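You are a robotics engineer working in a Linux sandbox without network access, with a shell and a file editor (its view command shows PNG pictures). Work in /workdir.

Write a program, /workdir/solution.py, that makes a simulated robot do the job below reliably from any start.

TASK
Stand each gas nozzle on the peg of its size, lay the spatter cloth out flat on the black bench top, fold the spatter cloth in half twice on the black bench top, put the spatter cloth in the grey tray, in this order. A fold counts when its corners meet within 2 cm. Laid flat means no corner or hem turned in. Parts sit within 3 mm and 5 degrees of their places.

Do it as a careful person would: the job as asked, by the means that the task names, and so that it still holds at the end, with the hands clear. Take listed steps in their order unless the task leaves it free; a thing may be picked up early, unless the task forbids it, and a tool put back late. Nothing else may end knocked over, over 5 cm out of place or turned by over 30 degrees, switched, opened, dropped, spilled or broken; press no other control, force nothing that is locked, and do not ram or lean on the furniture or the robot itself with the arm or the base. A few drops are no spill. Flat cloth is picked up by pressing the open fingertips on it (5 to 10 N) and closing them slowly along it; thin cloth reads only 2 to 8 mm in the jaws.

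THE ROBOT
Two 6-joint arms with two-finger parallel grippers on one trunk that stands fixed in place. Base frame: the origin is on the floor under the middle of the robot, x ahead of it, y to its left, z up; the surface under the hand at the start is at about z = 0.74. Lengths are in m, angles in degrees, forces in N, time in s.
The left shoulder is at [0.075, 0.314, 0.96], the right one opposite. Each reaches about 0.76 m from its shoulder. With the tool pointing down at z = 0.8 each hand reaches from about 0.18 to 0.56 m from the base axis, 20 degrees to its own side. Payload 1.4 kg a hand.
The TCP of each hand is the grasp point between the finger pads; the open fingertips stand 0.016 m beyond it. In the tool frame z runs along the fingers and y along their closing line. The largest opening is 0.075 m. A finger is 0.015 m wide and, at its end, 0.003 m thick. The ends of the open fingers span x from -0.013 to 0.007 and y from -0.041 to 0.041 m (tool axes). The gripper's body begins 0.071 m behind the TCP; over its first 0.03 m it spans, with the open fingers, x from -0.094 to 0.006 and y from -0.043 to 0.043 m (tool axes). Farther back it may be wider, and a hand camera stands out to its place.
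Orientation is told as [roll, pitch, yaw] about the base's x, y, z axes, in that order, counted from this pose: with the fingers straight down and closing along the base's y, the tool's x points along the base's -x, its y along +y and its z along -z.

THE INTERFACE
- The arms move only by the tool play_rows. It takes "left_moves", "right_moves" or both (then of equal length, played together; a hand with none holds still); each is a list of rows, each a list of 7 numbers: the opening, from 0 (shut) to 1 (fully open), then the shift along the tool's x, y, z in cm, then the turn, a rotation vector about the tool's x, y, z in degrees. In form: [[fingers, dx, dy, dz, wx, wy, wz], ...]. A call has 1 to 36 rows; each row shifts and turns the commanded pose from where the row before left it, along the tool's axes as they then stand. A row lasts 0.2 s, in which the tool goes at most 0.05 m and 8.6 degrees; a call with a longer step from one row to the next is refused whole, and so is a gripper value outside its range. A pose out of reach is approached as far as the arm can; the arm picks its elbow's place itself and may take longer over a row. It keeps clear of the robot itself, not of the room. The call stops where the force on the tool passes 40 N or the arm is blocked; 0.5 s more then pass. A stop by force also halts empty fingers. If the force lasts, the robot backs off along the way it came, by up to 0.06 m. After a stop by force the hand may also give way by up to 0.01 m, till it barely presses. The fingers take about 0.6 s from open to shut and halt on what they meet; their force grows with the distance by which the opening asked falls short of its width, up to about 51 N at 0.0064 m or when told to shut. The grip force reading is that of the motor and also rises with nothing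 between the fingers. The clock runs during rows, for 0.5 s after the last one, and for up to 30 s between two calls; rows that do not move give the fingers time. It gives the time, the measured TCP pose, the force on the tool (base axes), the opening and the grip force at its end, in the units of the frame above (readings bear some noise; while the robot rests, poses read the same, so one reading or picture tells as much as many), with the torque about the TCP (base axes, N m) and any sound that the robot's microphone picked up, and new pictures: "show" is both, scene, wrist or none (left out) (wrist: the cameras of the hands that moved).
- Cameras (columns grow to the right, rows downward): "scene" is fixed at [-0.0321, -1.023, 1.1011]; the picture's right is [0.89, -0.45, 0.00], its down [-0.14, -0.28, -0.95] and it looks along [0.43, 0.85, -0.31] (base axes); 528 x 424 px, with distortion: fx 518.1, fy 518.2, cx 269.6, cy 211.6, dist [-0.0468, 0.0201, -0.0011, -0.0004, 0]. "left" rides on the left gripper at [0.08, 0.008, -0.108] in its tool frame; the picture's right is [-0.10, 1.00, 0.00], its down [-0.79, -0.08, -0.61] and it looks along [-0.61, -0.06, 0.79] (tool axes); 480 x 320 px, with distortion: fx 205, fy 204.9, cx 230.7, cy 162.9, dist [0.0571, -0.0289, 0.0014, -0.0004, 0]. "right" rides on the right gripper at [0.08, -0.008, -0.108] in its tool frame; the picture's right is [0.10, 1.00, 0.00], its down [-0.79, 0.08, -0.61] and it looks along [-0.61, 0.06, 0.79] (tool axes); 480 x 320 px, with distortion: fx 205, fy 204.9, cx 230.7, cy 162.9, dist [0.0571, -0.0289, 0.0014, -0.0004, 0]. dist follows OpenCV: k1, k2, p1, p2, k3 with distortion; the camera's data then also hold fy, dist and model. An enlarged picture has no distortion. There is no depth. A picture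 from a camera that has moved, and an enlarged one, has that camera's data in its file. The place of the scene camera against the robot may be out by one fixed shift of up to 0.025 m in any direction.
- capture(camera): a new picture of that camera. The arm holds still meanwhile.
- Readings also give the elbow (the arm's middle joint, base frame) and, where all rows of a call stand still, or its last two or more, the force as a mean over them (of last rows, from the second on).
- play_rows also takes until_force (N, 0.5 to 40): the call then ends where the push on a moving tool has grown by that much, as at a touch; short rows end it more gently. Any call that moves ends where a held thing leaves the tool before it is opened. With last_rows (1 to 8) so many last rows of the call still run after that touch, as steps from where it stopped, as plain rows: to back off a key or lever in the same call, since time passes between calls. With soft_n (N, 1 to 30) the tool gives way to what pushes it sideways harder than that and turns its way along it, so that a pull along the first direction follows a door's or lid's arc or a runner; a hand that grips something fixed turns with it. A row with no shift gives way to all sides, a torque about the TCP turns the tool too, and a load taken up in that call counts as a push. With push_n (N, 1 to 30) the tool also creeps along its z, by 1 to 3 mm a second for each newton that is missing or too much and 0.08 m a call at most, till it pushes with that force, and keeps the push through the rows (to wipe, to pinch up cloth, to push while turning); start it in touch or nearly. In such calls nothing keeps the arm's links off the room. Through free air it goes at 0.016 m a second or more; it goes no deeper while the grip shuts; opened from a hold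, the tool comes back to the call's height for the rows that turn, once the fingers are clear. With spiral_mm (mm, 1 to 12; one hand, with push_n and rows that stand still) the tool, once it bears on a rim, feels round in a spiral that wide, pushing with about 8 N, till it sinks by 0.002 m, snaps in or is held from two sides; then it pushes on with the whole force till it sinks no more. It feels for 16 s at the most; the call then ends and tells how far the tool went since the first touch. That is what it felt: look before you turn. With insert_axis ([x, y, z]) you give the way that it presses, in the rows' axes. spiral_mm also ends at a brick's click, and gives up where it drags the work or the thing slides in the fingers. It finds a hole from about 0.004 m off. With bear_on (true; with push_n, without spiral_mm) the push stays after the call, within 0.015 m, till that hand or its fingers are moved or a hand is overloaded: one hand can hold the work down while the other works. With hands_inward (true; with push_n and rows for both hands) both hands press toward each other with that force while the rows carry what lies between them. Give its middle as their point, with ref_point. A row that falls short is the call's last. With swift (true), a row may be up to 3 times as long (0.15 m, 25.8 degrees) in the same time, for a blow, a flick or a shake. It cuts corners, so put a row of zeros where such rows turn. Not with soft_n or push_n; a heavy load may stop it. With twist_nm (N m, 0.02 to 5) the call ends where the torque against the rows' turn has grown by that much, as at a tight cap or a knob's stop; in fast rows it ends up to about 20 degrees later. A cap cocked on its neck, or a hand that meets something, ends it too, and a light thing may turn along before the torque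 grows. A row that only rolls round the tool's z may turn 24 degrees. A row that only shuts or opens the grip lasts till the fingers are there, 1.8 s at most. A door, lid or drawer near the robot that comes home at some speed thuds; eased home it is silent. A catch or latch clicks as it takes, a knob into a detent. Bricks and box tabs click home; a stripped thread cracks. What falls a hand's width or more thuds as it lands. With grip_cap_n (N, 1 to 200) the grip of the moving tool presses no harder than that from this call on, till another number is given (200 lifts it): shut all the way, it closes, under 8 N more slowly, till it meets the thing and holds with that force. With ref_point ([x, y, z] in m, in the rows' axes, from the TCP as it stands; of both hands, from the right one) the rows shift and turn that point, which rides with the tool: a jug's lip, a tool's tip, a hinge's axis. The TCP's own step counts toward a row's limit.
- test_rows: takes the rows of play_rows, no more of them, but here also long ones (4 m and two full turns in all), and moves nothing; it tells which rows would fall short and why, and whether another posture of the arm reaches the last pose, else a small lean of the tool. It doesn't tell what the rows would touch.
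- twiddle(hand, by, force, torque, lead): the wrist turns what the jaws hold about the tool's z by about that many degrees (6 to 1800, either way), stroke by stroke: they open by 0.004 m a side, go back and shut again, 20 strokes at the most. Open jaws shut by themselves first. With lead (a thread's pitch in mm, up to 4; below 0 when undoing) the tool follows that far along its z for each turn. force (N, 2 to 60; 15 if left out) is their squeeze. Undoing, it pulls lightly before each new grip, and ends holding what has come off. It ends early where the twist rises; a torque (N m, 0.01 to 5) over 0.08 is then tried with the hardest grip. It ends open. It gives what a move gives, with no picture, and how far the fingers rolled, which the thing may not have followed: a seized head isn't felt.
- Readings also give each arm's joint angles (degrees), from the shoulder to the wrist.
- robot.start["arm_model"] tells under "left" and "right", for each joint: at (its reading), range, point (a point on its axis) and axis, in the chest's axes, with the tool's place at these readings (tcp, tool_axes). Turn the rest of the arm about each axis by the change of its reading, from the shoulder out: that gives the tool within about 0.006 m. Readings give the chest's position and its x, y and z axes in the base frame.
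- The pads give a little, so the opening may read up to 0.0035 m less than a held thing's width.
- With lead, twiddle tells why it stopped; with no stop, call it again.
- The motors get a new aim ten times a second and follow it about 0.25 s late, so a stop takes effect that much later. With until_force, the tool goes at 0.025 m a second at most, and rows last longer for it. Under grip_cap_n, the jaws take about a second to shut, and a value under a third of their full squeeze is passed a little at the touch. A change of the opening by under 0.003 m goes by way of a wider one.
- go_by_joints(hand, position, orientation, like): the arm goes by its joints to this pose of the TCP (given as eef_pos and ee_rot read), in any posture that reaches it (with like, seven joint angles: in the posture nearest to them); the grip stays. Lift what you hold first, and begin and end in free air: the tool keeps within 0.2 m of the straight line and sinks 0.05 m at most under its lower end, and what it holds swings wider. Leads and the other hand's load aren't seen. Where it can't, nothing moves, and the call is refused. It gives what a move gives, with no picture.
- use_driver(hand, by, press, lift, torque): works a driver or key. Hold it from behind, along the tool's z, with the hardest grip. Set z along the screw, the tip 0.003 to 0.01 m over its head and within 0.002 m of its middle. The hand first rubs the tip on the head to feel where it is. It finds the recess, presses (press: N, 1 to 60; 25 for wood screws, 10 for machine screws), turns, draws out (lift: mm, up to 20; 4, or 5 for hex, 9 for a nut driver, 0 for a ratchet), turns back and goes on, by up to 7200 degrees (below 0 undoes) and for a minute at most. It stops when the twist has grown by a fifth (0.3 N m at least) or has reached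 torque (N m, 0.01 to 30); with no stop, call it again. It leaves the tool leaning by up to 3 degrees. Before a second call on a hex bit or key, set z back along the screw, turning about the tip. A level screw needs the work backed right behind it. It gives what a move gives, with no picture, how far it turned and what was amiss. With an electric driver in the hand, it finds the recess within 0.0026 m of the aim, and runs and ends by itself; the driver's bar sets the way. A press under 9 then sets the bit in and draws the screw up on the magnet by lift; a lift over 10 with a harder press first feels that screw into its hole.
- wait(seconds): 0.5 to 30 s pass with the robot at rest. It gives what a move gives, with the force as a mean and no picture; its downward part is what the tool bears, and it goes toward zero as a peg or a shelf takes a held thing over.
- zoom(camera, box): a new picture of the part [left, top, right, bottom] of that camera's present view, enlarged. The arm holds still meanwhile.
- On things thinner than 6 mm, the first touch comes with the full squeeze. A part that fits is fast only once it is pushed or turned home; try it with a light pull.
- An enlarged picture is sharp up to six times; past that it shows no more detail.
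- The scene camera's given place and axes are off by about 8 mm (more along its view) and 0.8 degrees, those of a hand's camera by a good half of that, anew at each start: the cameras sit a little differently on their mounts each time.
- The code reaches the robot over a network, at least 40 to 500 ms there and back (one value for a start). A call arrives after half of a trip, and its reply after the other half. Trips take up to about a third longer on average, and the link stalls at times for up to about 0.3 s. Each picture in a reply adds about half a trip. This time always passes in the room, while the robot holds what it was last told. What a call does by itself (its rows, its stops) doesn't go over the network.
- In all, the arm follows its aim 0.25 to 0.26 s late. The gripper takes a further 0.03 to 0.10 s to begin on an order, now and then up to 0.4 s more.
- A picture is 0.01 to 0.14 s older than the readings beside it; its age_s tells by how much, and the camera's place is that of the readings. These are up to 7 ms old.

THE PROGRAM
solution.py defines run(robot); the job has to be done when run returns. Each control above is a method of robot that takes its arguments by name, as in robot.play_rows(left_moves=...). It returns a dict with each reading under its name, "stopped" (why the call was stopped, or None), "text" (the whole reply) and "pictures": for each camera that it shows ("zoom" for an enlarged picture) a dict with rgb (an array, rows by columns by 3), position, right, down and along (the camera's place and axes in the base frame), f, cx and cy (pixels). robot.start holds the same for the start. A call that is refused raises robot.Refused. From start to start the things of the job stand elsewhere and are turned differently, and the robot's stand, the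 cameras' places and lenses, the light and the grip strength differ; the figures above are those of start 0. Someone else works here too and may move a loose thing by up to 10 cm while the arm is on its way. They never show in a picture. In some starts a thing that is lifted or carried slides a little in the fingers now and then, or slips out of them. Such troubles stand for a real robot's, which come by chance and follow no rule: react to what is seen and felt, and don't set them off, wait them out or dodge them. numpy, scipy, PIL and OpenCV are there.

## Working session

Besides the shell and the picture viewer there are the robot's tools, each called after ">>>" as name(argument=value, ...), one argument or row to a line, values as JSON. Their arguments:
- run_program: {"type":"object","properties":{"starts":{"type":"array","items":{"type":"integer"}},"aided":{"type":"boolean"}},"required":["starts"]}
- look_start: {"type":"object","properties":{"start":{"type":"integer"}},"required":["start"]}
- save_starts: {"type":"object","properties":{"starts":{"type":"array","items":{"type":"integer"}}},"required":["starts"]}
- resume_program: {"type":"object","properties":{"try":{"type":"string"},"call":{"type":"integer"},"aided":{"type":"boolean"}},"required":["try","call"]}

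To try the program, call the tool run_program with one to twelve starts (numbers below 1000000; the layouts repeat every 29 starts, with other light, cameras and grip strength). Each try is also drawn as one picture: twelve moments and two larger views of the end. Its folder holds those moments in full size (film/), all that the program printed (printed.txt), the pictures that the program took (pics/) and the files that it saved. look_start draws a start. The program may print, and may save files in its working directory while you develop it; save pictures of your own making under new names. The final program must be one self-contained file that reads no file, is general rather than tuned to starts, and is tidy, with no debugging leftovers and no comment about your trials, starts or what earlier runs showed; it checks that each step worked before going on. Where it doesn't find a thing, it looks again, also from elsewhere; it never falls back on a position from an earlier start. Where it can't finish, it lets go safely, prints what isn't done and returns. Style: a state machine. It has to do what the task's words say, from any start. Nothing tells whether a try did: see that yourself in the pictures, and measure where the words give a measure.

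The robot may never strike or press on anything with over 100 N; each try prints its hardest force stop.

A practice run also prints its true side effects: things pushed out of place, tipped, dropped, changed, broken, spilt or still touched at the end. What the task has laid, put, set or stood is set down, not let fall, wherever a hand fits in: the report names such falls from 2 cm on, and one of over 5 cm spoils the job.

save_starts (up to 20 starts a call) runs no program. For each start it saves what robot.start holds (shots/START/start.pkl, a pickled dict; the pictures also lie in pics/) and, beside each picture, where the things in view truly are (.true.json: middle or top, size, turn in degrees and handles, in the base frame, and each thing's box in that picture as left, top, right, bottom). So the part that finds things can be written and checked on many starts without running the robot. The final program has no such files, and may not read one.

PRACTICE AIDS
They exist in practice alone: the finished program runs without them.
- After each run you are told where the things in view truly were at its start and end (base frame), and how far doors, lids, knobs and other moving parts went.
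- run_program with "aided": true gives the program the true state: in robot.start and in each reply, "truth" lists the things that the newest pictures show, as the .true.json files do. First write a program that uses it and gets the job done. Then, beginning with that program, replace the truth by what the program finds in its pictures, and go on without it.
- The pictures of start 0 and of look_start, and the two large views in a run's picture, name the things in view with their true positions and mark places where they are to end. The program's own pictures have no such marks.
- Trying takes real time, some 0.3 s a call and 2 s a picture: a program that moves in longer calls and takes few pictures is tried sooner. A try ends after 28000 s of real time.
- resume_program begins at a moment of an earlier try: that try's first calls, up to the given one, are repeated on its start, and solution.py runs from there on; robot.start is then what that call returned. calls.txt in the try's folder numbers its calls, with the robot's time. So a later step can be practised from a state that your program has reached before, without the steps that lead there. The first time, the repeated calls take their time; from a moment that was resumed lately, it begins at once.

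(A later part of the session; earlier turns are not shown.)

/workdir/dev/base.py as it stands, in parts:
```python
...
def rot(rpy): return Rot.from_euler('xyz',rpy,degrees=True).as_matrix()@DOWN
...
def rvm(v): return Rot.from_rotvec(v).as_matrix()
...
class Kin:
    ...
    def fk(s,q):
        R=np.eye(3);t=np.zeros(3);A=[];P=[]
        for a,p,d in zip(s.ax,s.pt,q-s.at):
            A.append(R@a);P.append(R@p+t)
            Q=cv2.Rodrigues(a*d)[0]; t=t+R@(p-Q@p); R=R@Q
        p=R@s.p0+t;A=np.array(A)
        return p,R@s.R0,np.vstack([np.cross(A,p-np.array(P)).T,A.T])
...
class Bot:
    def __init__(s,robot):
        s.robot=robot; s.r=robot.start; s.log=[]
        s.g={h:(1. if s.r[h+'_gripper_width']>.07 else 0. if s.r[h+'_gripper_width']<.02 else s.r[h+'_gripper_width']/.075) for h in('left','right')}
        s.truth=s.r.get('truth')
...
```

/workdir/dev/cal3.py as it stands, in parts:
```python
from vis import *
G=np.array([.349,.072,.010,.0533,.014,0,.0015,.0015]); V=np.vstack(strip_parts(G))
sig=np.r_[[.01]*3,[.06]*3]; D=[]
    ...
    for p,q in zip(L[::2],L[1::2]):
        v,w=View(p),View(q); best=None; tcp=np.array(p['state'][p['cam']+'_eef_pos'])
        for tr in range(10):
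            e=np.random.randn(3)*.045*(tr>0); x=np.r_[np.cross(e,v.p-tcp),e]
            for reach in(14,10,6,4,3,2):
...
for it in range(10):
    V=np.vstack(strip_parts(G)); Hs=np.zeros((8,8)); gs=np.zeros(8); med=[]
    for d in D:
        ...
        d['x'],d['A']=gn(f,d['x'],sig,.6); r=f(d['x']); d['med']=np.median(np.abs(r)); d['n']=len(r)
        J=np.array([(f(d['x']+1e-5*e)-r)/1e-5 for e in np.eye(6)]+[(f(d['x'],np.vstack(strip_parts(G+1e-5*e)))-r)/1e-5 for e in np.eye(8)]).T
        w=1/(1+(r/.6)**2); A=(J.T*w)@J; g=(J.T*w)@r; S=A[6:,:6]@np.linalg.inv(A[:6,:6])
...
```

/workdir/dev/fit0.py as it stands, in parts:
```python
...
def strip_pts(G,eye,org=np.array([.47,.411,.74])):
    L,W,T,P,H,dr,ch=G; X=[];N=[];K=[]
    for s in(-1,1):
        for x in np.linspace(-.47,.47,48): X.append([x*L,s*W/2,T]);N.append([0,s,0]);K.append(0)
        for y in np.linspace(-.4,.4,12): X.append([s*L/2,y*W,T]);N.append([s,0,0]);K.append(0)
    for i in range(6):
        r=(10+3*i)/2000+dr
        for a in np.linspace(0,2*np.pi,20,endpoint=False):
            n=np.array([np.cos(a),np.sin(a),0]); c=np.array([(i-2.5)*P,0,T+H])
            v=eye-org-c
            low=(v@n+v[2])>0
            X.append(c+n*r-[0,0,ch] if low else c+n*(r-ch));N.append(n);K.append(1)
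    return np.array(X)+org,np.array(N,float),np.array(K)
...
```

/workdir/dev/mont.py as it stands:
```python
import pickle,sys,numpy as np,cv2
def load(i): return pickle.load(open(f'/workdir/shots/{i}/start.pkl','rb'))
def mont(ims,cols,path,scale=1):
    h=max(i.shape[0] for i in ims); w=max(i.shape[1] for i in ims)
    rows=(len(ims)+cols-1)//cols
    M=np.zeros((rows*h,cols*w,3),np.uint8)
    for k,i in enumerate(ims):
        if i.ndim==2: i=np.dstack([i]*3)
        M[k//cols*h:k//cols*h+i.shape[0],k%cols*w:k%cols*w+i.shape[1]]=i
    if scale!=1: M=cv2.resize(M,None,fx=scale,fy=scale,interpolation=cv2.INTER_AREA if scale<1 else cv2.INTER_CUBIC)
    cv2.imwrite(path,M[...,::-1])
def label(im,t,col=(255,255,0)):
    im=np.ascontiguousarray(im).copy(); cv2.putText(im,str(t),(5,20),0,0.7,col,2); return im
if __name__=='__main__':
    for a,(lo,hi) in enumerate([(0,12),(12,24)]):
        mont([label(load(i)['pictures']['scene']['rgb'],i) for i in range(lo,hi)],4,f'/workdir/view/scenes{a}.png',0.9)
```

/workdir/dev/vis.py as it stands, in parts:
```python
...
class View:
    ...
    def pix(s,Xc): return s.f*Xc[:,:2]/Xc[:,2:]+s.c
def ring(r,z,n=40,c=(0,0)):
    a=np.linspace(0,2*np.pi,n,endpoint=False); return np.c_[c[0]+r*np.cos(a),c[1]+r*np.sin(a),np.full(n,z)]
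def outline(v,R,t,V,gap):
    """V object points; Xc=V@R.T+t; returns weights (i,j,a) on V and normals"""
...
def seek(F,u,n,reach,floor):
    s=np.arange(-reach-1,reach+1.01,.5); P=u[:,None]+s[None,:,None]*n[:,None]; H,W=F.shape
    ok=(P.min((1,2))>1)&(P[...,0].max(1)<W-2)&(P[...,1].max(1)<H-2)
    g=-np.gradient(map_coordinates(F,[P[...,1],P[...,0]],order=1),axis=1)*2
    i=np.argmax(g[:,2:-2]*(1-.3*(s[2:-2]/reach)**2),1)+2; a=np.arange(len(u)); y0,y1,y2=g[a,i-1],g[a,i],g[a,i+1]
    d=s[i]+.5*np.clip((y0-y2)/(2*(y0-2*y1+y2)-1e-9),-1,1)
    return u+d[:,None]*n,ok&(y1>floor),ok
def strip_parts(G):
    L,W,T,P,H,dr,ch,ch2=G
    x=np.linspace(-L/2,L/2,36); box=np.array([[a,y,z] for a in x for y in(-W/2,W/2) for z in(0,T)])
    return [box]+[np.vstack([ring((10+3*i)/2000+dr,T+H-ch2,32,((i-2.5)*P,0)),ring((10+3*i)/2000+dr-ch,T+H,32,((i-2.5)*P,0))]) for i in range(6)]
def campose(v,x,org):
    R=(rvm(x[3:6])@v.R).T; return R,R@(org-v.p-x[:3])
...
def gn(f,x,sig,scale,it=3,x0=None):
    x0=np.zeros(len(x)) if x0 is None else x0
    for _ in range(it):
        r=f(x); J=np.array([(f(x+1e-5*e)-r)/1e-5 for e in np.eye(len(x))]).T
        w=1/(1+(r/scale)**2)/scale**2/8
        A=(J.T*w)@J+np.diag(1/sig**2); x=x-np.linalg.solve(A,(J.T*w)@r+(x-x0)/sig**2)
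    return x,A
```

View /workdir/view/a.png

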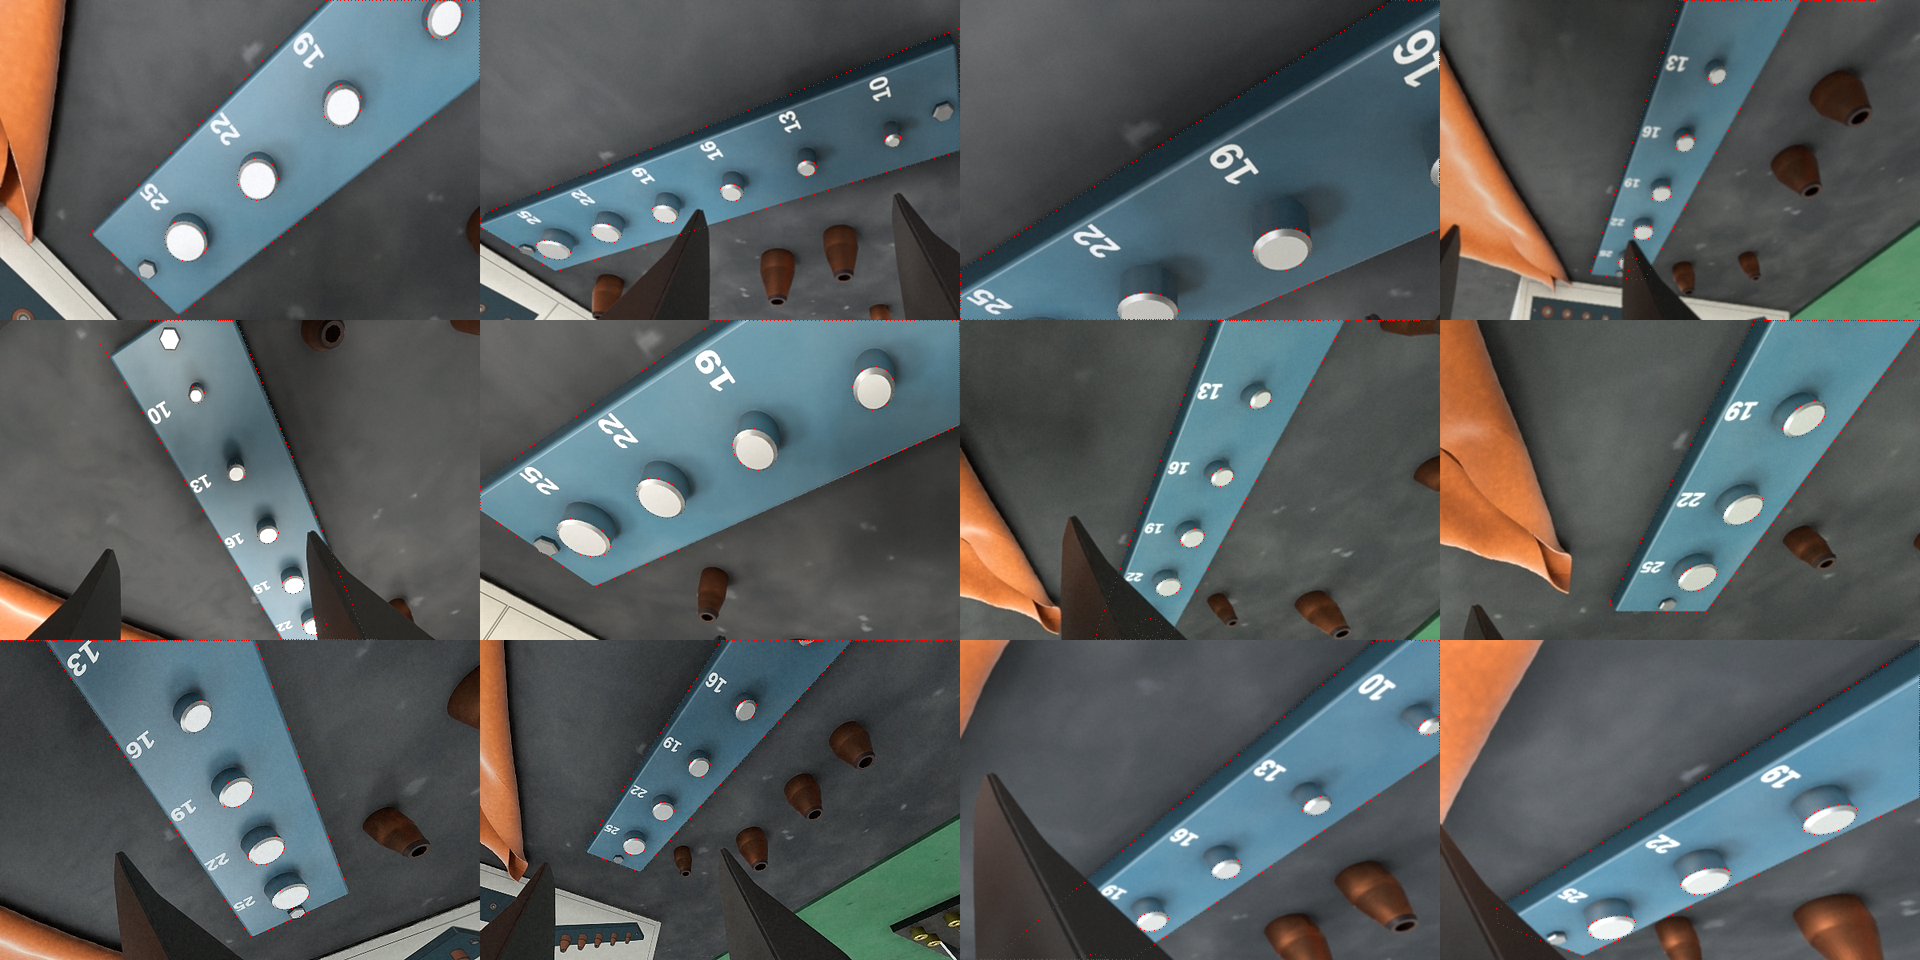

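```bash
cd /workdir/dev; cat > cal4.py <<'E'
from vis import *
import json
np.set_printoptions(suppress=True,linewidth=200)
# scene views: fit camera + L, pitch
for st in range(29):
    s=load(st); v=View(s['pictures']['scene'])
    T=json.load(open(f'/workdir/shots/{st}/pics/000_scene.true.json'))['things']
    top=[t for t in T if t['name'].startswith('black')][0]['top']; org=np.array(top)+[-.13,.29,0]
    g=np.mgrid[-.06:.06:.001,-.24:.24:.001]; X=np.c_[g[1].ravel(),g[0].ravel(),np.full(g[0].size,.02)]+org
    u=v.pix((X-v.p)@v.R).astype(np.float32).reshape(*g[0].shape,2)
    im=cv2.remap(v.rgb,u[...,0],u[...,1],cv2.INTER_CUBIC)
    if st==0: ims=[]
    ims.append(label(im,st))
mont(ims,4,'/workdir/view/a.png')
E
python3 cal4.py
```

```text
(no output)
```

View /workdir/view/a.png

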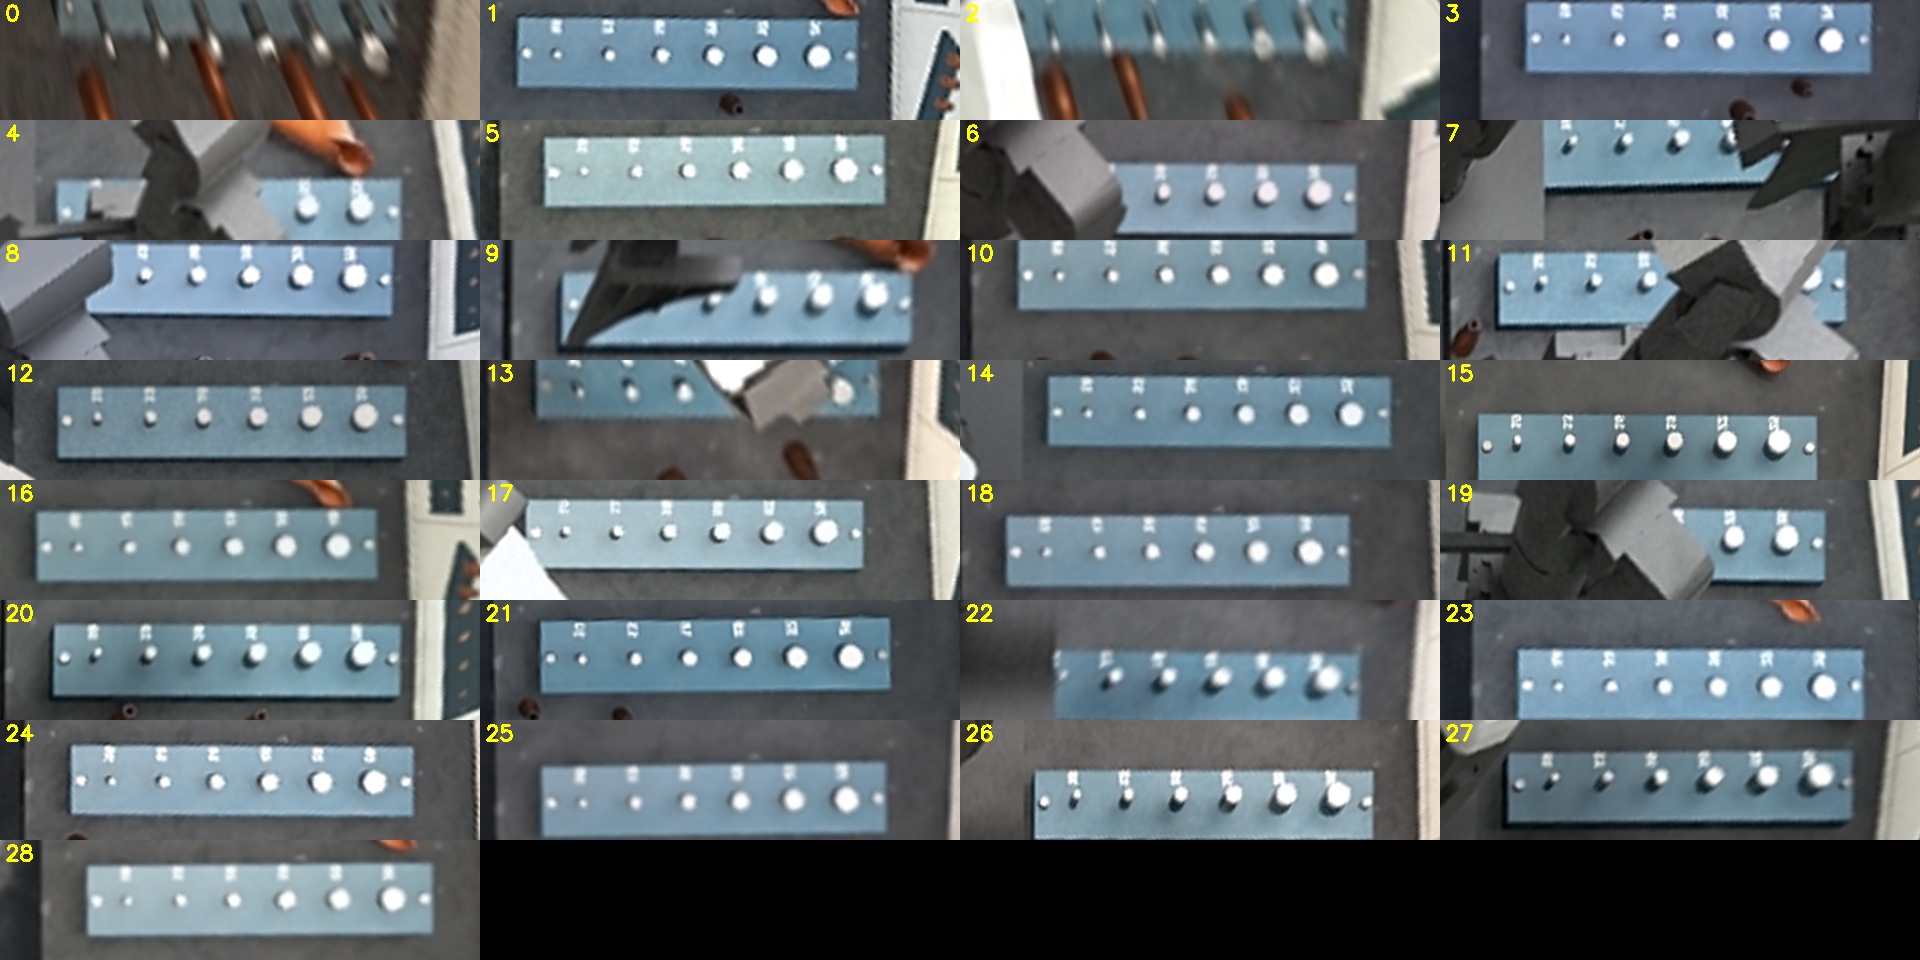

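```bash
cd /workdir/dev; cat > cal5.py <<'E'
from vis import *
G,out=pickle.load(open('cal3.pkl','rb')); ims=[]
for st in(7,15,18):
    L=pickle.load(open(f'/workdir/runs/008_start{st}/log.pkl','rb'))
    top=[t for t in L[0]['truth'] if t['name'].startswith('black')][0]['top']; org=np.array(top)+[-.13,.29,0]
    O=[o for o in out if o['st']==st]
    for k in(3,10,14,15):
        v=View(L[2*k]); R,t=campose(v,O[k]['x'],org)
        g=np.mgrid[-.05:.05:.0005,-.2:.2:.0005]; X=np.c_[g[1].ravel(),g[0].ravel(),np.full(g[0].size,.011)]
        u=v.pix(X@R.T+t).astype(np.float32).reshape(*g[0].shape,2)
        im=cv2.remap(v.rgb,u[...,0],u[...,1],cv2.INTER_CUBIC)
        for x in [-.175,.175]+list((np.arange(6)-2.5)*.0533): im[::4,int((x+.2)*2000)]=(255,0,0)
        ims.append(im)
mont(ims,2,'/workdir/view/a.png')
E
python3 cal5.py
```

```text
(no output)
```

View /workdir/view/a.png

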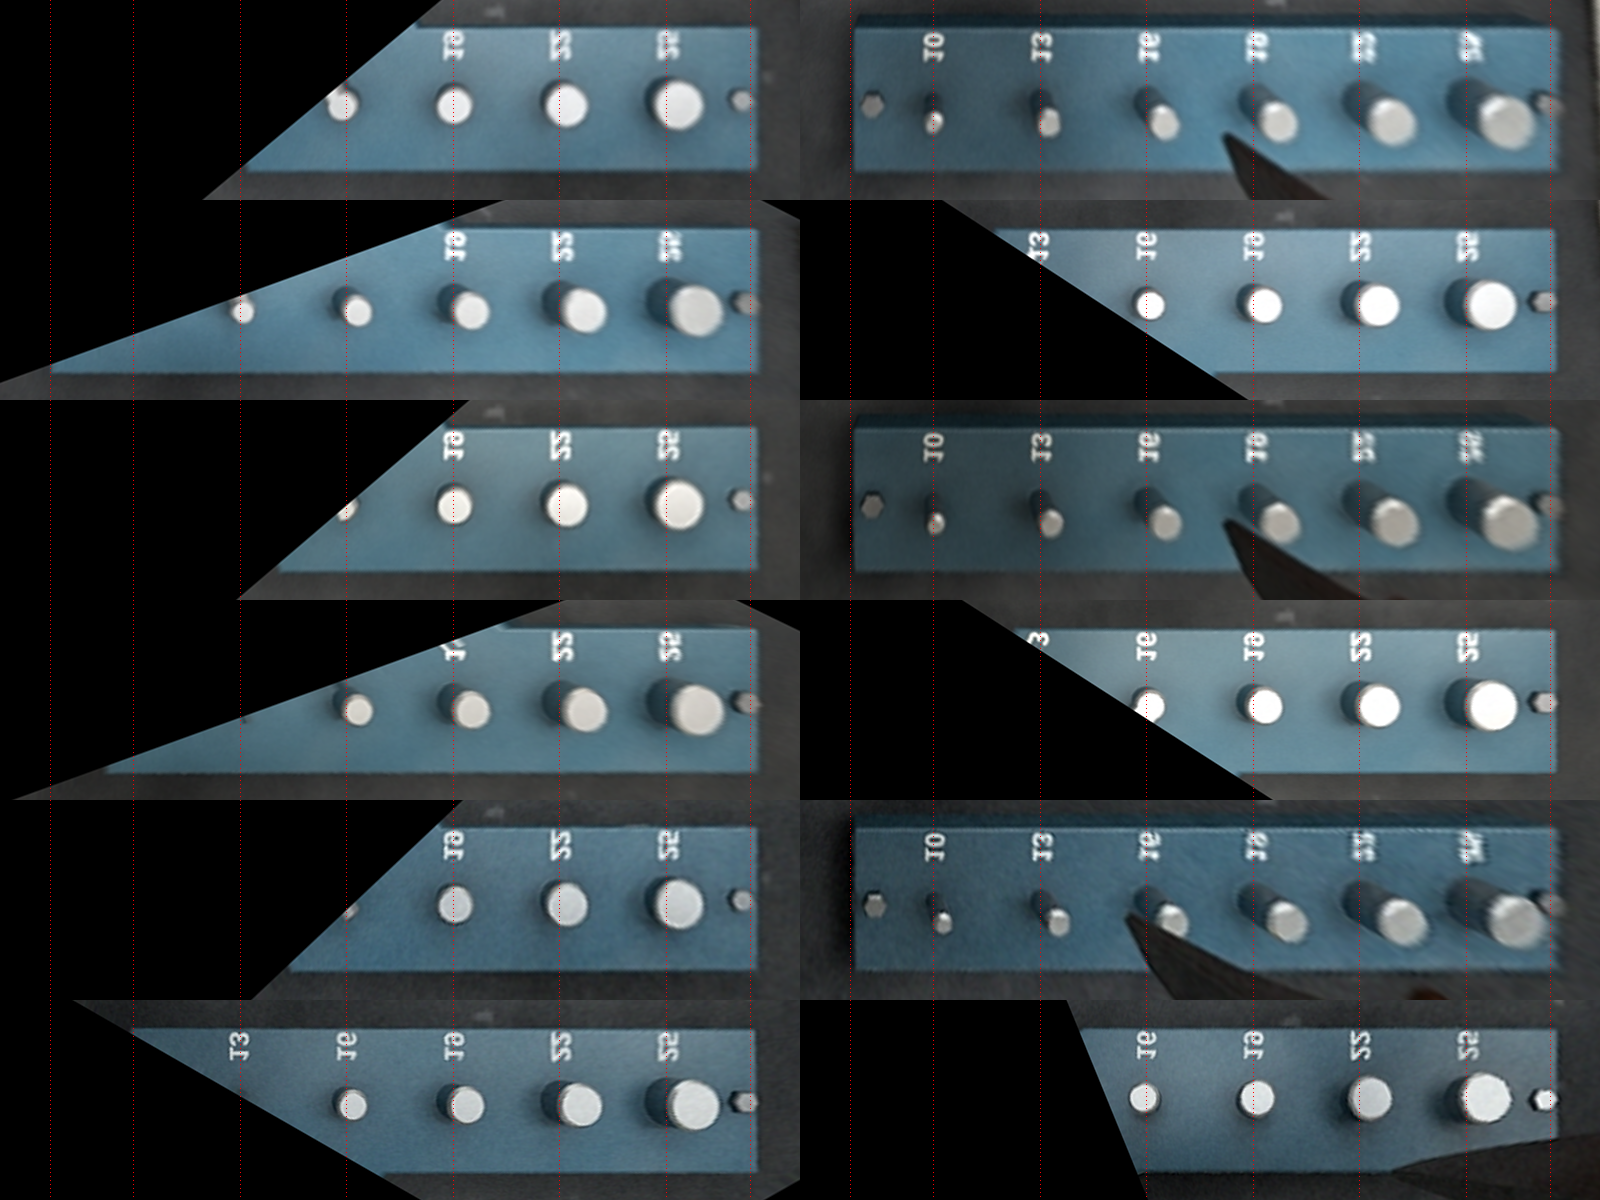

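```bash
cd /workdir/dev; python3 - <<'E'
s=open('vis.py').read()
s=s.replace("L,W,T,P,H,dr,ch,ch2=G","L,W,T,P,H,dr,ch,ch2,ox,oy=G").replace("((i-2.5)*P,0)","((i-2.5)*P+ox,oy)")
open('vis.py','w').write(s)
s=open('cal3.py').read()
s=s.replace("G=np.array([.349,.072,.010,.0533,.014,0,.0015,.0015])","np.set_printoptions(suppress=True,linewidth=200);G=np.array([.35,.072,.010,.053,.015,-.0003,.001,.0017,-.0025,0])").replace("np.zeros((8,8)); gs=np.zeros(8)","np.zeros((10,10)); gs=np.zeros(10)").replace("np.eye(8)","np.eye(10)").replace("range(10):\n    V","range(6):\n    V")
s=s[:s.index("ims=[]")]
open('cal3.py','w').write(s)
E
python3 cal3.py
cat > cal6.py <<'E'
from vis import *
np.set_printoptions(suppress=True,linewidth=200,precision=2)
G,out=pickle.load(open('cal3.pkl','rb'))
def basis(o,K):
    h=o['h'];st=o['state'];q=np.radians(st[h+'_joint angles'])[K.k]; p,R,J=K.fk(q); c=o['p']
    Jc=J.copy(); Jc[:3]+=np.cross(J[3:].T,c-p).T
    M=np.zeros((6,6)); M[:3,:3]=R; M[3:,3:]=R
    B=np.eye(6); B[:3,3:]=np.cross(np.eye(3),c-p).T
    return Jc,M,B,q,p,R,J
for name in('mount','mount+base','mount+joints','mount+joints+base','mount+base+lin'):
  print(name); rr=[]
  for st in(7,15,18):
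    s=load(st)
    for h in('left','right'):
        K=Kin(s['arm_model'][h],np.array(s['chest position'])); O=[o for o in out if o['st']==st and o['h']==h]
        A=[];y=[];Ws=[]
        for o in O:
            Jc,M,B,q,p,R,J=basis(o,K); cols=[M];sg=[.006]*3+[.01]*3
            if 'joints' in name: cols.append(Jc); sg+=[.03]*6
            if 'base' in name: cols.append(B); sg+=[.004]*3+[.03]*3
            if 'lin' in name:
                for d in (p-[.35,.2 if h=='left' else 0,.88]): cols.append(B*d/.2); sg+=[.003]*3+[.015]*3
            W=np.linalg.cholesky(np.linalg.inv(np.linalg.inv(o['A'])/4+B@np.diag([.001**2]*3+[.003**2]*3)@B.T)).T
            A.append(np.hstack(cols));y.append(o['x']);Ws.append(W)
        AA=np.vstack([W@a for W,a in zip(Ws,A)]+[np.diag(1/np.array(sg))]); yy=np.concatenate([W@v for W,v in zip(Ws,y)]+[np.zeros(len(sg))])
        z=np.linalg.lstsq(AA,yy,rcond=None)[0]; r=np.array([np.linalg.solve(basis(o,K)[2],v-a@z) for a,v,o in zip(A,y,O)])
        print(' ',st,h[0],'chi',round(((AA@z-yy)**2).sum()),'res mm',r[:,:3].std(0)*1e3,'deg',np.degrees(r[:,3:].std(0)),'mount',z[:3]*1e3,np.degrees(z[3:6]),np.degrees(z[6:12]) if 'joints' in name else np.r_[z[6:9]*1e3,np.degrees(z[9:12])])
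E
python3 cal6.py
```

```text
[351.29  72.57  10.96  53.    15.06  -0.37   0.97   1.89  -2.86  -0.1 ] 0.24519038694664014
[351.04  72.62  11.15  53.    15.01  -0.35   0.99   1.93  -2.78  -0.25] 0.194588812910921
[351.04  72.67  11.14  53.    15.02  -0.35   0.95   1.88  -2.84  -0.27] 0.1933693196746067
[350.96  72.67  11.19  53.    14.99  -0.35   0.93   1.88  -2.84  -0.29] 0.1995123817315484
[351.    72.69  11.14  53.    15.01  -0.35   0.92   1.87  -2.87  -0.29] 0.19304055618980104
[351.01  72.7   11.11  53.    15.03  -0.35   0.91   1.86  -2.87  -0.3 ] 0.19289842156308312
mount
  7 l chi 370 res mm [1.61 1.58 1.39] deg [0.53 0.4  0.26] mount [ 5.73 -2.25 -6.8 ] [ 0.47  0.55 -0.19] []
  7 r chi 245 res mm [2.68 1.63 2.87] deg [0.77 0.33 0.21] mount [ 7.07  9.25 -5.21] [ 0.92 -1.49  0.16] []
  15 l chi 773 res mm [1.47 1.45 1.78] deg [1.05 0.32 0.22] mount [ 3.75  1.54 -1.35] [ 0.43 -0.8   0.34] []
  15 r chi 82 res mm [0.76 1.33 1.95] deg [0.33 0.21 0.16] mount [-5.05  3.94  0.99] [ 0.59  0.24 -1.03] []
  18 l chi 518 res mm [1.5  1.64 1.19] deg [0.51 0.51 0.21] mount [-1.03  5.28 -2.75] [-0.69  0.04  2.87] []
  18 r chi 668 res mm [2.78 1.93 1.91] deg [0.62 1.06 0.36] mount [-3.2  -5.2   3.26] [ 2.    1.34 -2.78] []
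mount+base
  7 l chi 152 res mm [0.65 1.22 1.21] deg [0.33 0.31 0.27] mount [  2.26  -0.26 -11.14] [0.21 0.93 0.6 ] [-1.71 -2.3  -4.57 -0.51 -0.6   0.71]
  7 r chi 95 res mm [1.48 1.27 2.56] deg [0.24 0.26 0.22] mount [ 0.81  2.96 -9.56] [0.47 0.35 0.58] [-4.31  5.4  -2.91  0.13 -2.11  0.19]
  15 l chi 141 res mm [0.45 0.86 1.53] deg [0.37 0.23 0.25] mount [-1.42  2.6  -5.94] [-0.02  0.44  0.68] [-1.76 -2.79 -4.04 -0.19 -1.65  0.14]
  15 r chi 68 res mm [0.68 1.18 1.88] deg [0.28 0.2  0.14] mount [-6.8   3.22 -3.13] [ 0.27  0.4  -1.06] [-0.81 -0.19 -4.28 -0.24 -0.3  -0.12]
  18 l chi 158 res mm [0.62 1.61 1.12] deg [0.43 0.27 0.16] mount [-3.14  6.46 -5.73] [-0.21  0.44  2.  ] [-0.76 -3.09 -3.23  1.33 -0.32 -0.84]
  18 r chi 114 res mm [2.06 1.29 1.68] deg [0.24 0.26 0.3 ] mount [-0.83 -4.71  0.37] [-0.68  0.97 -1.63] [ 4.11 -2.99 -2.31 -3.3  -0.84  0.45]
mount+joints
  7 l chi 137 res mm [0.72 1.31 1.29] deg [0.35 0.23 0.24] mount [  3.34  -1.38 -10.28] [-0.11  0.73 -0.  ] [ 0.17 -0.36  1.34 -1.62 -0.53  0.29]
  7 r chi 98 res mm [0.59 1.3  2.38] deg [0.42 0.25 0.25] mount [ 4.    2.24 -9.34] [0.71 0.   0.07] [ 1.13 -0.35  1.06 -2.    1.15  1.18]
  15 l chi 184 res mm [0.74 1.39 1.89] deg [0.39 0.19 0.26] mount [ 0.1   1.42 -5.15] [-0.26  0.27 -0.04] [ 0.55 -1.1   2.07 -2.46 -0.   -0.05]
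  15 r chi 67 res mm [0.71 1.2  1.67] deg [0.34 0.21 0.16] mount [-5.97  4.94 -4.26] [ 0.49  0.15 -0.17] [ 0.08  0.38  0.62 -0.84  0.06 -0.81]
  18 l chi 177 res mm [0.8  1.71 1.2 ] deg [0.47 0.29 0.22] mount [-2.7   2.27 -5.65] [-0.21  0.33  0.14] [ 1.06  0.22  0.51 -0.65  1.22 -1.78]
  18 r chi 112 res mm [1.75 1.55 2.  ] deg [0.29 0.28 0.32] mount [-5.06  1.36 -3.06] [-0.66  1.01 -0.29] [ 0.18  1.27 -0.81  1.37  2.53 -2.29]
mount+joints+base
  7 l chi 97 res mm [0.61 0.98 1.19] deg [0.31 0.21 0.19] mount [  2.66  -1.55 -10.33] [-0.01  0.89  0.04] [-0.57 -0.05  0.63 -0.89 -1.42 -0.14]
  7 r chi 56 res mm [0.55 0.97 1.86] deg [0.17 0.23 0.21] mount [  0.95   0.27 -11.57] [0.25 0.23 0.  ] [ 0.72  0.74  0.61 -2.24  0.46  0.08]
  15 l chi 97 res mm [0.51 0.9  1.3 ] deg [0.31 0.17 0.2 ] mount [-0.77  1.2  -4.72] [-0.16  0.49  0.04] [-0.32 -0.03  0.26 -1.16 -0.99 -0.56]
  15 r chi 47 res mm [0.78 0.9  1.44] deg [0.21 0.23 0.13] mount [-7.34  3.62 -5.92] [ 0.19  0.3  -0.2 ] [-0.25  1.06  0.32 -0.71 -0.69 -1.26]
  18 l chi 126 res mm [0.59 1.36 1.19] deg [0.42 0.26 0.16] mount [-3.15  2.51 -5.75] [-0.04  0.48  0.22] [ 0.31  0.02  0.6  -0.21  0.36 -2.42]
  18 r chi 48 res mm [1.32 0.86 1.51] deg [0.21 0.2  0.22] mount [-2.84 -1.47 -1.69] [-0.86  0.84 -0.18] [ 0.1   0.33  0.38  1.57  1.11 -1.91]
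mount+base+lin
  7 l chi 102 res mm [0.51 0.65 0.82] deg [0.28 0.23 0.26] mount [  1.92  -0.94 -11.58] [0.03 0.94 0.45] [-1.97 -2.5  -4.84 -0.54 -0.69  0.51]
  7 r chi 64 res mm [0.65 1.07 2.13] deg [0.15 0.21 0.2 ] mount [ 1.22  2.99 -7.32] [ 0.24 -0.02  0.09] [-3.83  3.88 -1.52 -0.16 -1.89 -0.33]
  15 l chi 89 res mm [0.38 0.68 0.97] deg [0.3  0.17 0.22] mount [-1.53  2.35 -5.74] [-0.15  0.53  0.67] [-1.75 -2.76 -4.4  -0.34 -1.6   0.19]
  15 r chi 37 res mm [0.59 0.59 1.27] deg [0.24 0.17 0.08] mount [-6.36  3.51 -1.75] [ 0.12  0.49 -1.02] [-0.64 -0.01 -1.58 -0.23 -0.57 -0.11]
  18 l chi 116 res mm [0.47 1.18 0.87] deg [0.41 0.27 0.11] mount [-3.87  6.29 -6.64] [-0.21  0.46  1.93] [-0.9  -2.03 -4.63  1.33 -0.39 -0.84]
  18 r chi 54 res mm [1.16 0.69 1.27] deg [0.24 0.16 0.22] mount [-1.57 -3.32  1.3 ] [-0.58  0.99 -1.23] [ 2.71 -3.44 -0.24 -3.08 -0.86  0.88]
```

```bash
cd /workdir/dev
cat > cal7.py <<'E'
from vis import *
ims=[]
for st in(7,15,18):
    L=pickle.load(open(f'/workdir/runs/008_start{st}/log.pkl','rb'))
    for h in('left','right'):
        P=[View(p) for p in L if p['cam']==h and p['box'] is None][:4]
        m=np.mean([v.lum for v in P],0); m=np.clip((m-4.3)/2*255,0,255).astype(np.uint8)
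        im=cv2.resize(m[110:230,140:320],None,fx=3.4,fy=3.4,interpolation=cv2.INTER_CUBIC); im=np.dstack([im]*3)
        s=L[[p['cam'] for p in L].index(h)]; v=View(s); R=rot(s['state'][h+'_ee_rot']); p=np.array(s['state'][h+'_eef_pos'])
        X=np.array([[x,y,.016] for x in(-.013,.007) for y in(-.041,-.0375,.0375,.041)])@R.T+p
        for u in v.pix((X-v.p)@v.R): cv2.circle(im,tuple(np.round((u+.5-[140,110])*3.4).astype(int)),2,(255,0,0),-1)
        ims.append(im)
mont(ims,3,'/workdir/view/a.png')
E
python3 cal7.py
```

```text
(no output)
```

View /workdir/view/a.png

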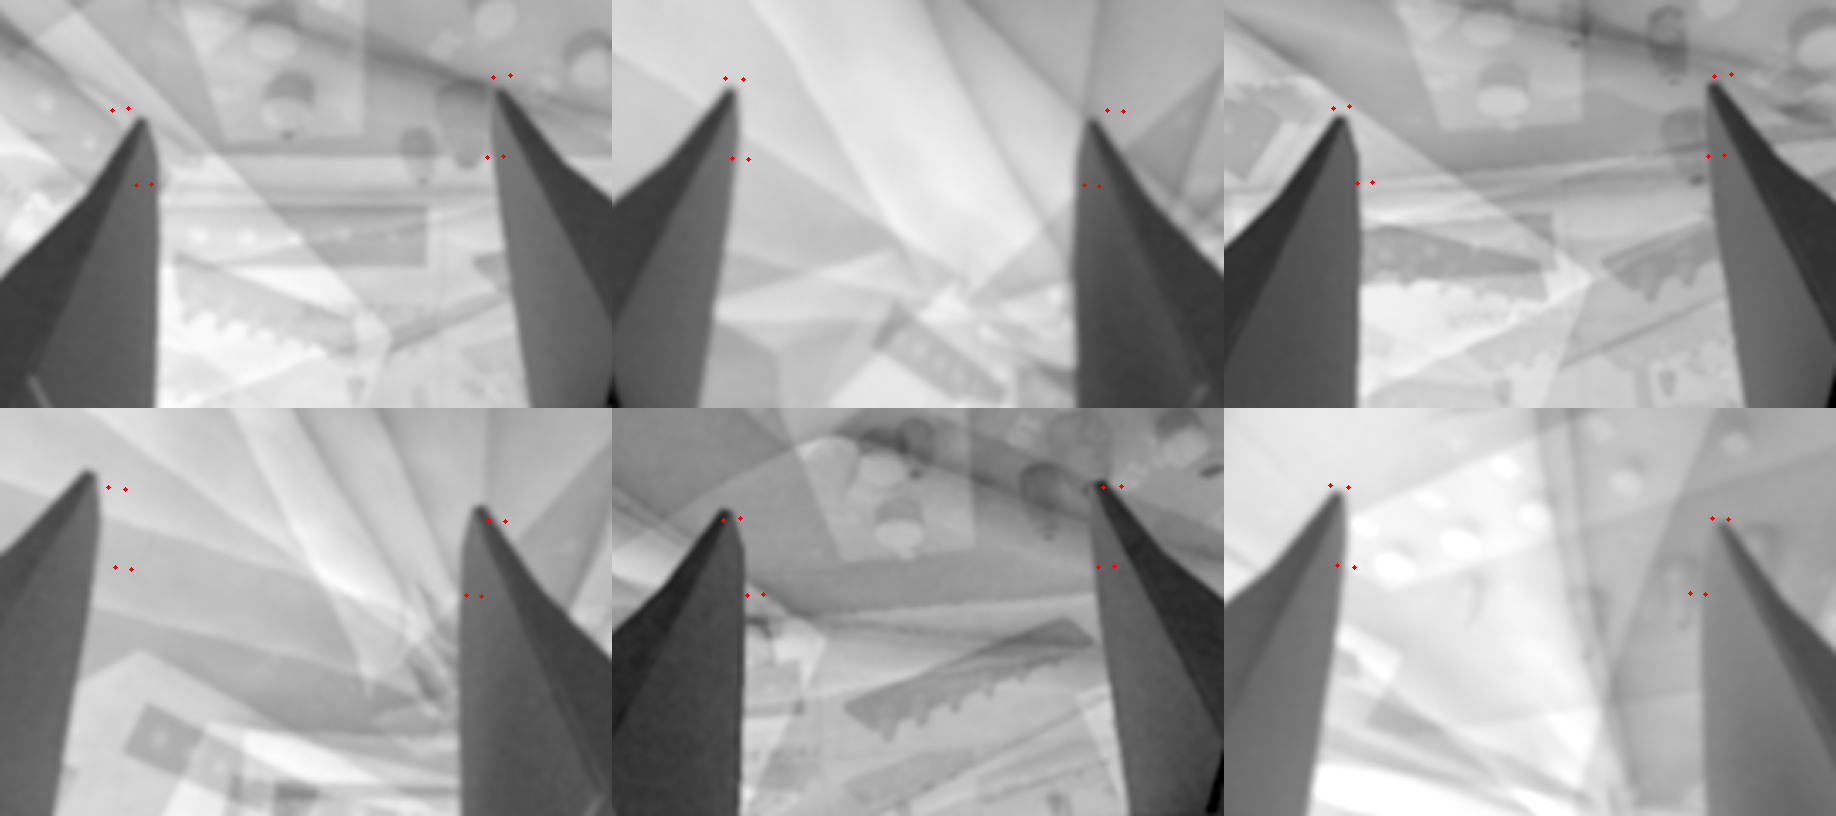

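```bash
cd /workdir/dev; cat > cal8.py <<'E'
from vis import *
np.set_printoptions(suppress=True,linewidth=200,precision=2)
def finger(F,w):
    xa,za,t,xb,xc,td=F; X=[];T=[];O=[]
    for s in(-1,1):
        P=np.array([[xa,w/2+td,za-.022],[xa,w/2+t,za],[xa,w/2,za],[xb,w/2,za],[xc,w/2,za-.025]])*[1,s,1]
        for k,n in enumerate((10,3,5,8)):
            a=(np.arange(n)+.5)/n; X.append(P[k]+a[:,None]*(P[k+1]-P[k])); T.append(np.tile((P[k+1]-P[k])*s,(n,1)))
    return np.vstack(X),np.vstack(T)
def setup(p,st,h):
    v=View(p); R=rot(st[h+'_ee_rot']); tcp=np.array(st[h+'_eef_pos'])
    return dict(v=v,R=v.R.T@R,t=v.R.T@(tcp-v.p),w=st[h+'_gripper_width'],lum=v.lum)
def px(d,X,x): return d['v'].pix((X+x[:3])@(d['R']@rvm(x[3:])).T+d['t'])
def edges(d,F,x,reach):
    X,T=finger(F,d['w']); u=px(d,X,x); t=px(d,X+T*.01,x)-u; n=np.c_[-t[:,1],t[:,0]]; n/=np.linalg.norm(n,axis=1)[:,None]
    U,ok,_=seek(-d['lum'],u,n,reach,.03); return U,n,ok
D=[]
for st in range(29):
    s=load(st)
    for h in('left','right'): D.append(setup(s['pictures'][h],s,h))
for st in(7,15,18):
    L=pickle.load(open(f'/workdir/runs/008_start{st}/log.pkl','rb'))
    for h in('left','right'):
        P=[p for p in L if p['cam']==h and p['box'] is None]; d=setup(P[0],P[0]['state'],h); d['lum']=np.mean([View(p).lum for p in P[:5]],0); d['nm']=(st,h); D.append(d)
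F=np.array([.005,.016,.002,-.005,-.026,.014]); sig=np.r_[[.004]*3,[.008]*3]
for d in D:
    X,T=finger(F,d['w']); best=None; gy,gx=np.gradient(d['lum'])
    U,n,ok=edges(d,F,np.zeros(6),2)
    g=np.mgrid[-.012:.0121:.001,-.012:.0121:.001,-.012:.0121:.002].reshape(3,-1).T
    u=px(d,(X[None]+g[:,None]).reshape(-1,3),np.zeros(6)).reshape(len(g),-1,2).round().astype(int)
    sc=np.clip(gx[u[...,1],u[...,0]]*n[:,0]+gy[u[...,1],u[...,0]]*n[:,1],-.05,.12).sum(1)
    d['x']=np.r_[g[sc.argmax()],0,0,0]
for it in range(8):
    Hs=np.zeros((6,6));gs=np.zeros(6)
    for d in D:
        U,n,ok=edges(d,F,d['x'],2); f=lambda x,F=F:((px(d,finger(F,d['w'])[0],x)-U)*n).sum(1)[ok]
        d['x'],A=gn(f,d['x'],sig,.2); r=f(d['x']); d['q']=(np.abs(r)<.5).sum()/len(ok)
        J=np.array([(f(d['x']+1e-5*e)-r)/1e-5 for e in np.eye(6)]+[(f(d['x'],F+1e-5*e)-r)/1e-5 for e in np.eye(6)]).T
        w=1/(1+(r/.2)**2)/.04/8; A=(J.T*w)@J; g=(J.T*w)@r; A[:6,:6]+=np.diag(1/sig**2); g[:6]+=d['x']/sig**2; S=A[6:,:6]@np.linalg.inv(A[:6,:6])
        if d['q']>.6: Hs+=A[6:,6:]-S@A[:6,6:]; gs+=g[6:]-S@g[:6]
    F=F-np.linalg.solve(Hs,gs); X=np.array([d['x'] for d in D if d['q']>.6]); print(F*1000,len(X),X.mean(0)*1000,X.std(0)*1000)
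for d in D[-6:]: print(d['nm'],d['x'][:3]*1000,np.degrees(d['x'][3:]),round(d['q'],2))
print(np.sort([d['q'] for d in D]))
E
python3 cal8.py
```

```text
[  5.56  14.82   1.99  -4.9  -25.58  11.47] 7 [ 0.37 -1.34 -1.02 -0.55  0.45  0.66] [3.24 3.58 3.71 1.04 0.17 1.59]
[  5.71  15.09   1.89  -5.11 -25.35  10.2 ] 11 [ 0.04 -1.05  0.28 -0.37  0.25  0.07] [2.6  3.13 3.2  1.27 0.27 1.71]
[  6.7   14.58   2.07  -4.34 -24.46   7.99] 35 [ 0.84 -0.81 -0.45 -0.28  0.87  0.3 ] [3.57 2.75 3.98 1.58 0.38 2.12]
[  6.37  14.37   2.23  -4.73 -24.84   6.77] 54 [-0.39 -1.13 -0.2  -0.35  1.06  0.61] [3.8  2.62 3.81 1.75 0.48 2.47]
[  6.26  14.1    2.3   -4.98 -25.01   6.45] 63 [-0.25 -1.13 -0.25 -0.22  1.74  0.26] [3.89 2.62 3.82 2.58 0.5  2.5 ]
[  6.33  14.08   2.3   -4.99 -24.92   6.34] 63 [ 0.   -1.13 -0.02 -0.13  0.73  0.19] [3.89 2.62 3.84 3.23 0.65 2.66]
[  6.37  14.08   2.29  -5.   -24.89   6.29] 63 [ 0.01 -1.13  0.01 -0.17  0.35  0.29] [3.89 2.62 3.85 3.2  0.7  2.77]
[  6.5   13.92   2.28  -4.9  -24.73   6.28] 64 [ 0.12 -1.09 -0.15 -0.22  0.11  0.36] [3.95 2.62 3.99 3.17 0.75 2.74]
(7, 'left') [-5.15  1.58  6.55] [-0.11  0.04  0.08] 0.98
(7, 'right') [-4.37 -2.35  5.03] [ 0.03  0.08 -0.02] 0.96
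(15, 'left') [-1.32 -1.06  1.57] [ 0.05  0.01 -0.13] 0.96
(15, 'right') [ 5.21 -4.87 -0.71] [-0.11  0.02  0.08] 0.98
(18, 'left') [ 1.76 -1.87  3.44] [-0.17  0.02  0.3 ] 0.96
(18, 'right') [ 1.23  0.06 -1.28] [ 0.28  0.05 -0.26] 0.77
[0.69 0.75 0.77 0.77 0.77 0.79 0.81 0.81 0.85 0.85 0.85 0.85 0.88 0.88 0.88 0.9  0.9  0.92 0.92 0.92 0.92 0.94 0.94 0.94 0.94 0.94 0.94 0.96 0.96 0.96 0.96 0.96 0.96 0.96 0.96 0.96 0.96 0.96 0.96
 0.96 0.96 0.98 0.98 0.98 0.98 0.98 0.98 0.98 0.98 0.98 0.98 0.98 0.98 0.98 1.   1.   1.   1.   1.   1.   1.   1.   1.   1.  ]
```

```bash
cd /workdir/dev
cat > cal9.py <<'E'
from vis import *
np.set_printoptions(suppress=True,linewidth=200,precision=3)
G,out=pickle.load(open('cal3.pkl','rb'))
NAMES={'ten':10,'thirteen':13,'sixteen':16,'nineteen':19,'twenty-two':22,'twenty-five':25}
def noz(N,d):
    dr,h1,r2,h2,r3,rb,dr0=N; R=d/2000+dr; H=.024+.0009*d
    return np.vstack([ring(R+dr0,0),ring(R,h1*H),ring(r2*R,h2*H),ring(r3*R,H),ring(rb*R,H)])
def nedges(v,R,t,V,reach):
    i,j,a,n=outline(v,R,t,V[:160],2.5); k=(np.maximum(i,j)<120)&~((i>=80)&(j>=80)); i,j,a,n=i[k],j[k],a[k],n[k]
    U,ok,_=seek(v.warm,v.pix((V[i]+a[:,None]*(V[j]-V[i]))@R.T+t),n,reach,.03); E=[(i[ok],j[ok],a[ok],n[ok],U[ok])]
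    i,j,a,n=outline(v,R,t,V[160:],2.5); i+=160;j+=160
    U,ok,_=seek(-v.lum,v.pix((V[i]+a[:,None]*(V[j]-V[i]))@R.T+t),n,reach,.08); E.append((i[ok],j[ok],a[ok],n[ok],U[ok]))
    return [np.concatenate(z) for z in zip(*E)]
N=np.array([.0035,.42,.6,.92,.52,.36,0]); D=[]
for st in(7,15,18):
    L=pickle.load(open(f'/workdir/runs/008_start{st}/log.pkl','rb')); O=[o for o in out if o['st']==st]
    T={t['name']:t for p in L for t in p['truth'] if 'gas' in t['name']}
    for k,o in enumerate(O):
        v=View(L[2*k+1])
        for t in T.values():
            d=NAMES[t['name'].split(' mil')[0]]; c=np.r_[t['centre'][:2],.74]; R,tt=campose(v,o['x'],c); u=v.pix(noz(N,d)@R.T+tt)
            if tt[2]>.05 and u.min()>6 and u[:,0].max()<474 and u[:,1].max()<314 and v.f/tt[2]>1500: D.append(dict(v=v,R=R,t=tt,d=d,x=np.zeros(3),st=st))
print(len(D))
for it in range(9):
    Hs=np.zeros((7,7));gs=np.zeros(7)
    for d in D:
        v,R=d['v'],d['R']; V=noz(N,d['d']); reach=[8,5,3][min(it,2)]; i,j,a,n,U=nedges(v,R,d['t']+R@d['x'],V,reach)
        f=lambda x,V=V:((v.pix((V[i]+a[:,None]*(V[j]-V[i])+x)@R.T+d['t'])-U)*n).sum(1)
        sig=np.array([.003,.003,.001]); d['x'],A=gn(f,d['x'],sig,reach/6); r=f(d['x']); d['q']=(np.abs(r)<.8).sum()/max(1,len(outline(v,R,d['t'],V[:160],2.5)[0]))
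        J=np.array([(f(d['x']+1e-5*e)-r)/1e-5 for e in np.eye(3)]+[(f(d['x'],noz(N+1e-5*e,d['d']))-r)/1e-5 for e in np.eye(7)]).T
        w=1/(1+(r/.5)**2)/.25/8; A=(J.T*w)@J; g=(J.T*w)@r; A[:3,:3]+=np.diag(1/sig**2); g[:3]+=d['x']/sig**2; S=A[3:,:3]@np.linalg.inv(A[:3,:3])
        if d['q']>.4: Hs+=A[3:,3:]-S@A[:3,3:]; gs+=g[3:]-S@g[:3]
    if it>1: N=N-1.3*np.linalg.solve(Hs+np.diag(1/np.array([.001,.05,.05,.01,.01,.05,.001])**2),gs); print(N*[1000,1,1,1,1,1,1000],np.median([d['q'] for d in D]))
for st in(7,15,18):
  for s in NAMES.values():
    X=np.array([d['x'] for d in D if d['st']==st and d['d']==s and d['q']>.6])
    if len(X): print(st,s,len(X),X.mean(0)*1e3,X.std(0)*1e3,np.median([d['q'] for d in D if d['st']==st and d['d']==s]).round(2))
ims=[]
for d in sorted(D,key=lambda d:-d['v'].f/d['t'][2])[:18]:
    v=d['v'];V=noz(N,d['d']);u=v.pix((V+d['x'])@d['R'].T+d['t']);c=(u.min(0)+u.max(0))/2;s=260/np.ptp(u,axis=0).max()
    im=cv2.warpAffine(v.rgb,np.array([[s,0,150-s*c[0]],[0,s,150-s*c[1]]]),(300,300),flags=cv2.INTER_CUBIC); im=(255*(im/255)**.7).astype(np.uint8)
    for q in (u-c)*s+150: cv2.circle(im,tuple(q.round().astype(int)),1,(0,255,0),-1)
    ims.append(label(im,d['d']))
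mont(ims,6,'/workdir/view/a.png')
E
python3 cal9.py
```

```text
13
[ 3.366  0.392  0.6    0.92   0.52   0.351 -0.363] 0.6052631578947368
[ 3.304  0.38   0.587  0.92   0.52   0.344 -0.468] 0.7702702702702703
[ 3.295  0.371  0.577  0.919  0.52   0.34  -0.5  ] 0.796875
[ 3.259  0.384  0.577  0.919  0.52   0.341 -0.458] 0.5892857142857143
[ 3.253  0.39   0.577  0.919  0.52   0.342 -0.452] 0.6071428571428571
[ 3.254  0.393  0.577  0.919  0.52   0.342 -0.456] 0.6071428571428571
[ 3.254  0.394  0.577  0.919  0.52   0.342 -0.457] 0.6071428571428571
7 22 1 [ 0.282  0.493 -0.138] [0. 0. 0.] 0.55
15 10 5 [-1.277 -0.182 -0.172] [0.258 0.339 0.127] 0.69
18 13 1 [-1.491 -0.549 -0.045] [0. 0. 0.] 0.7
```

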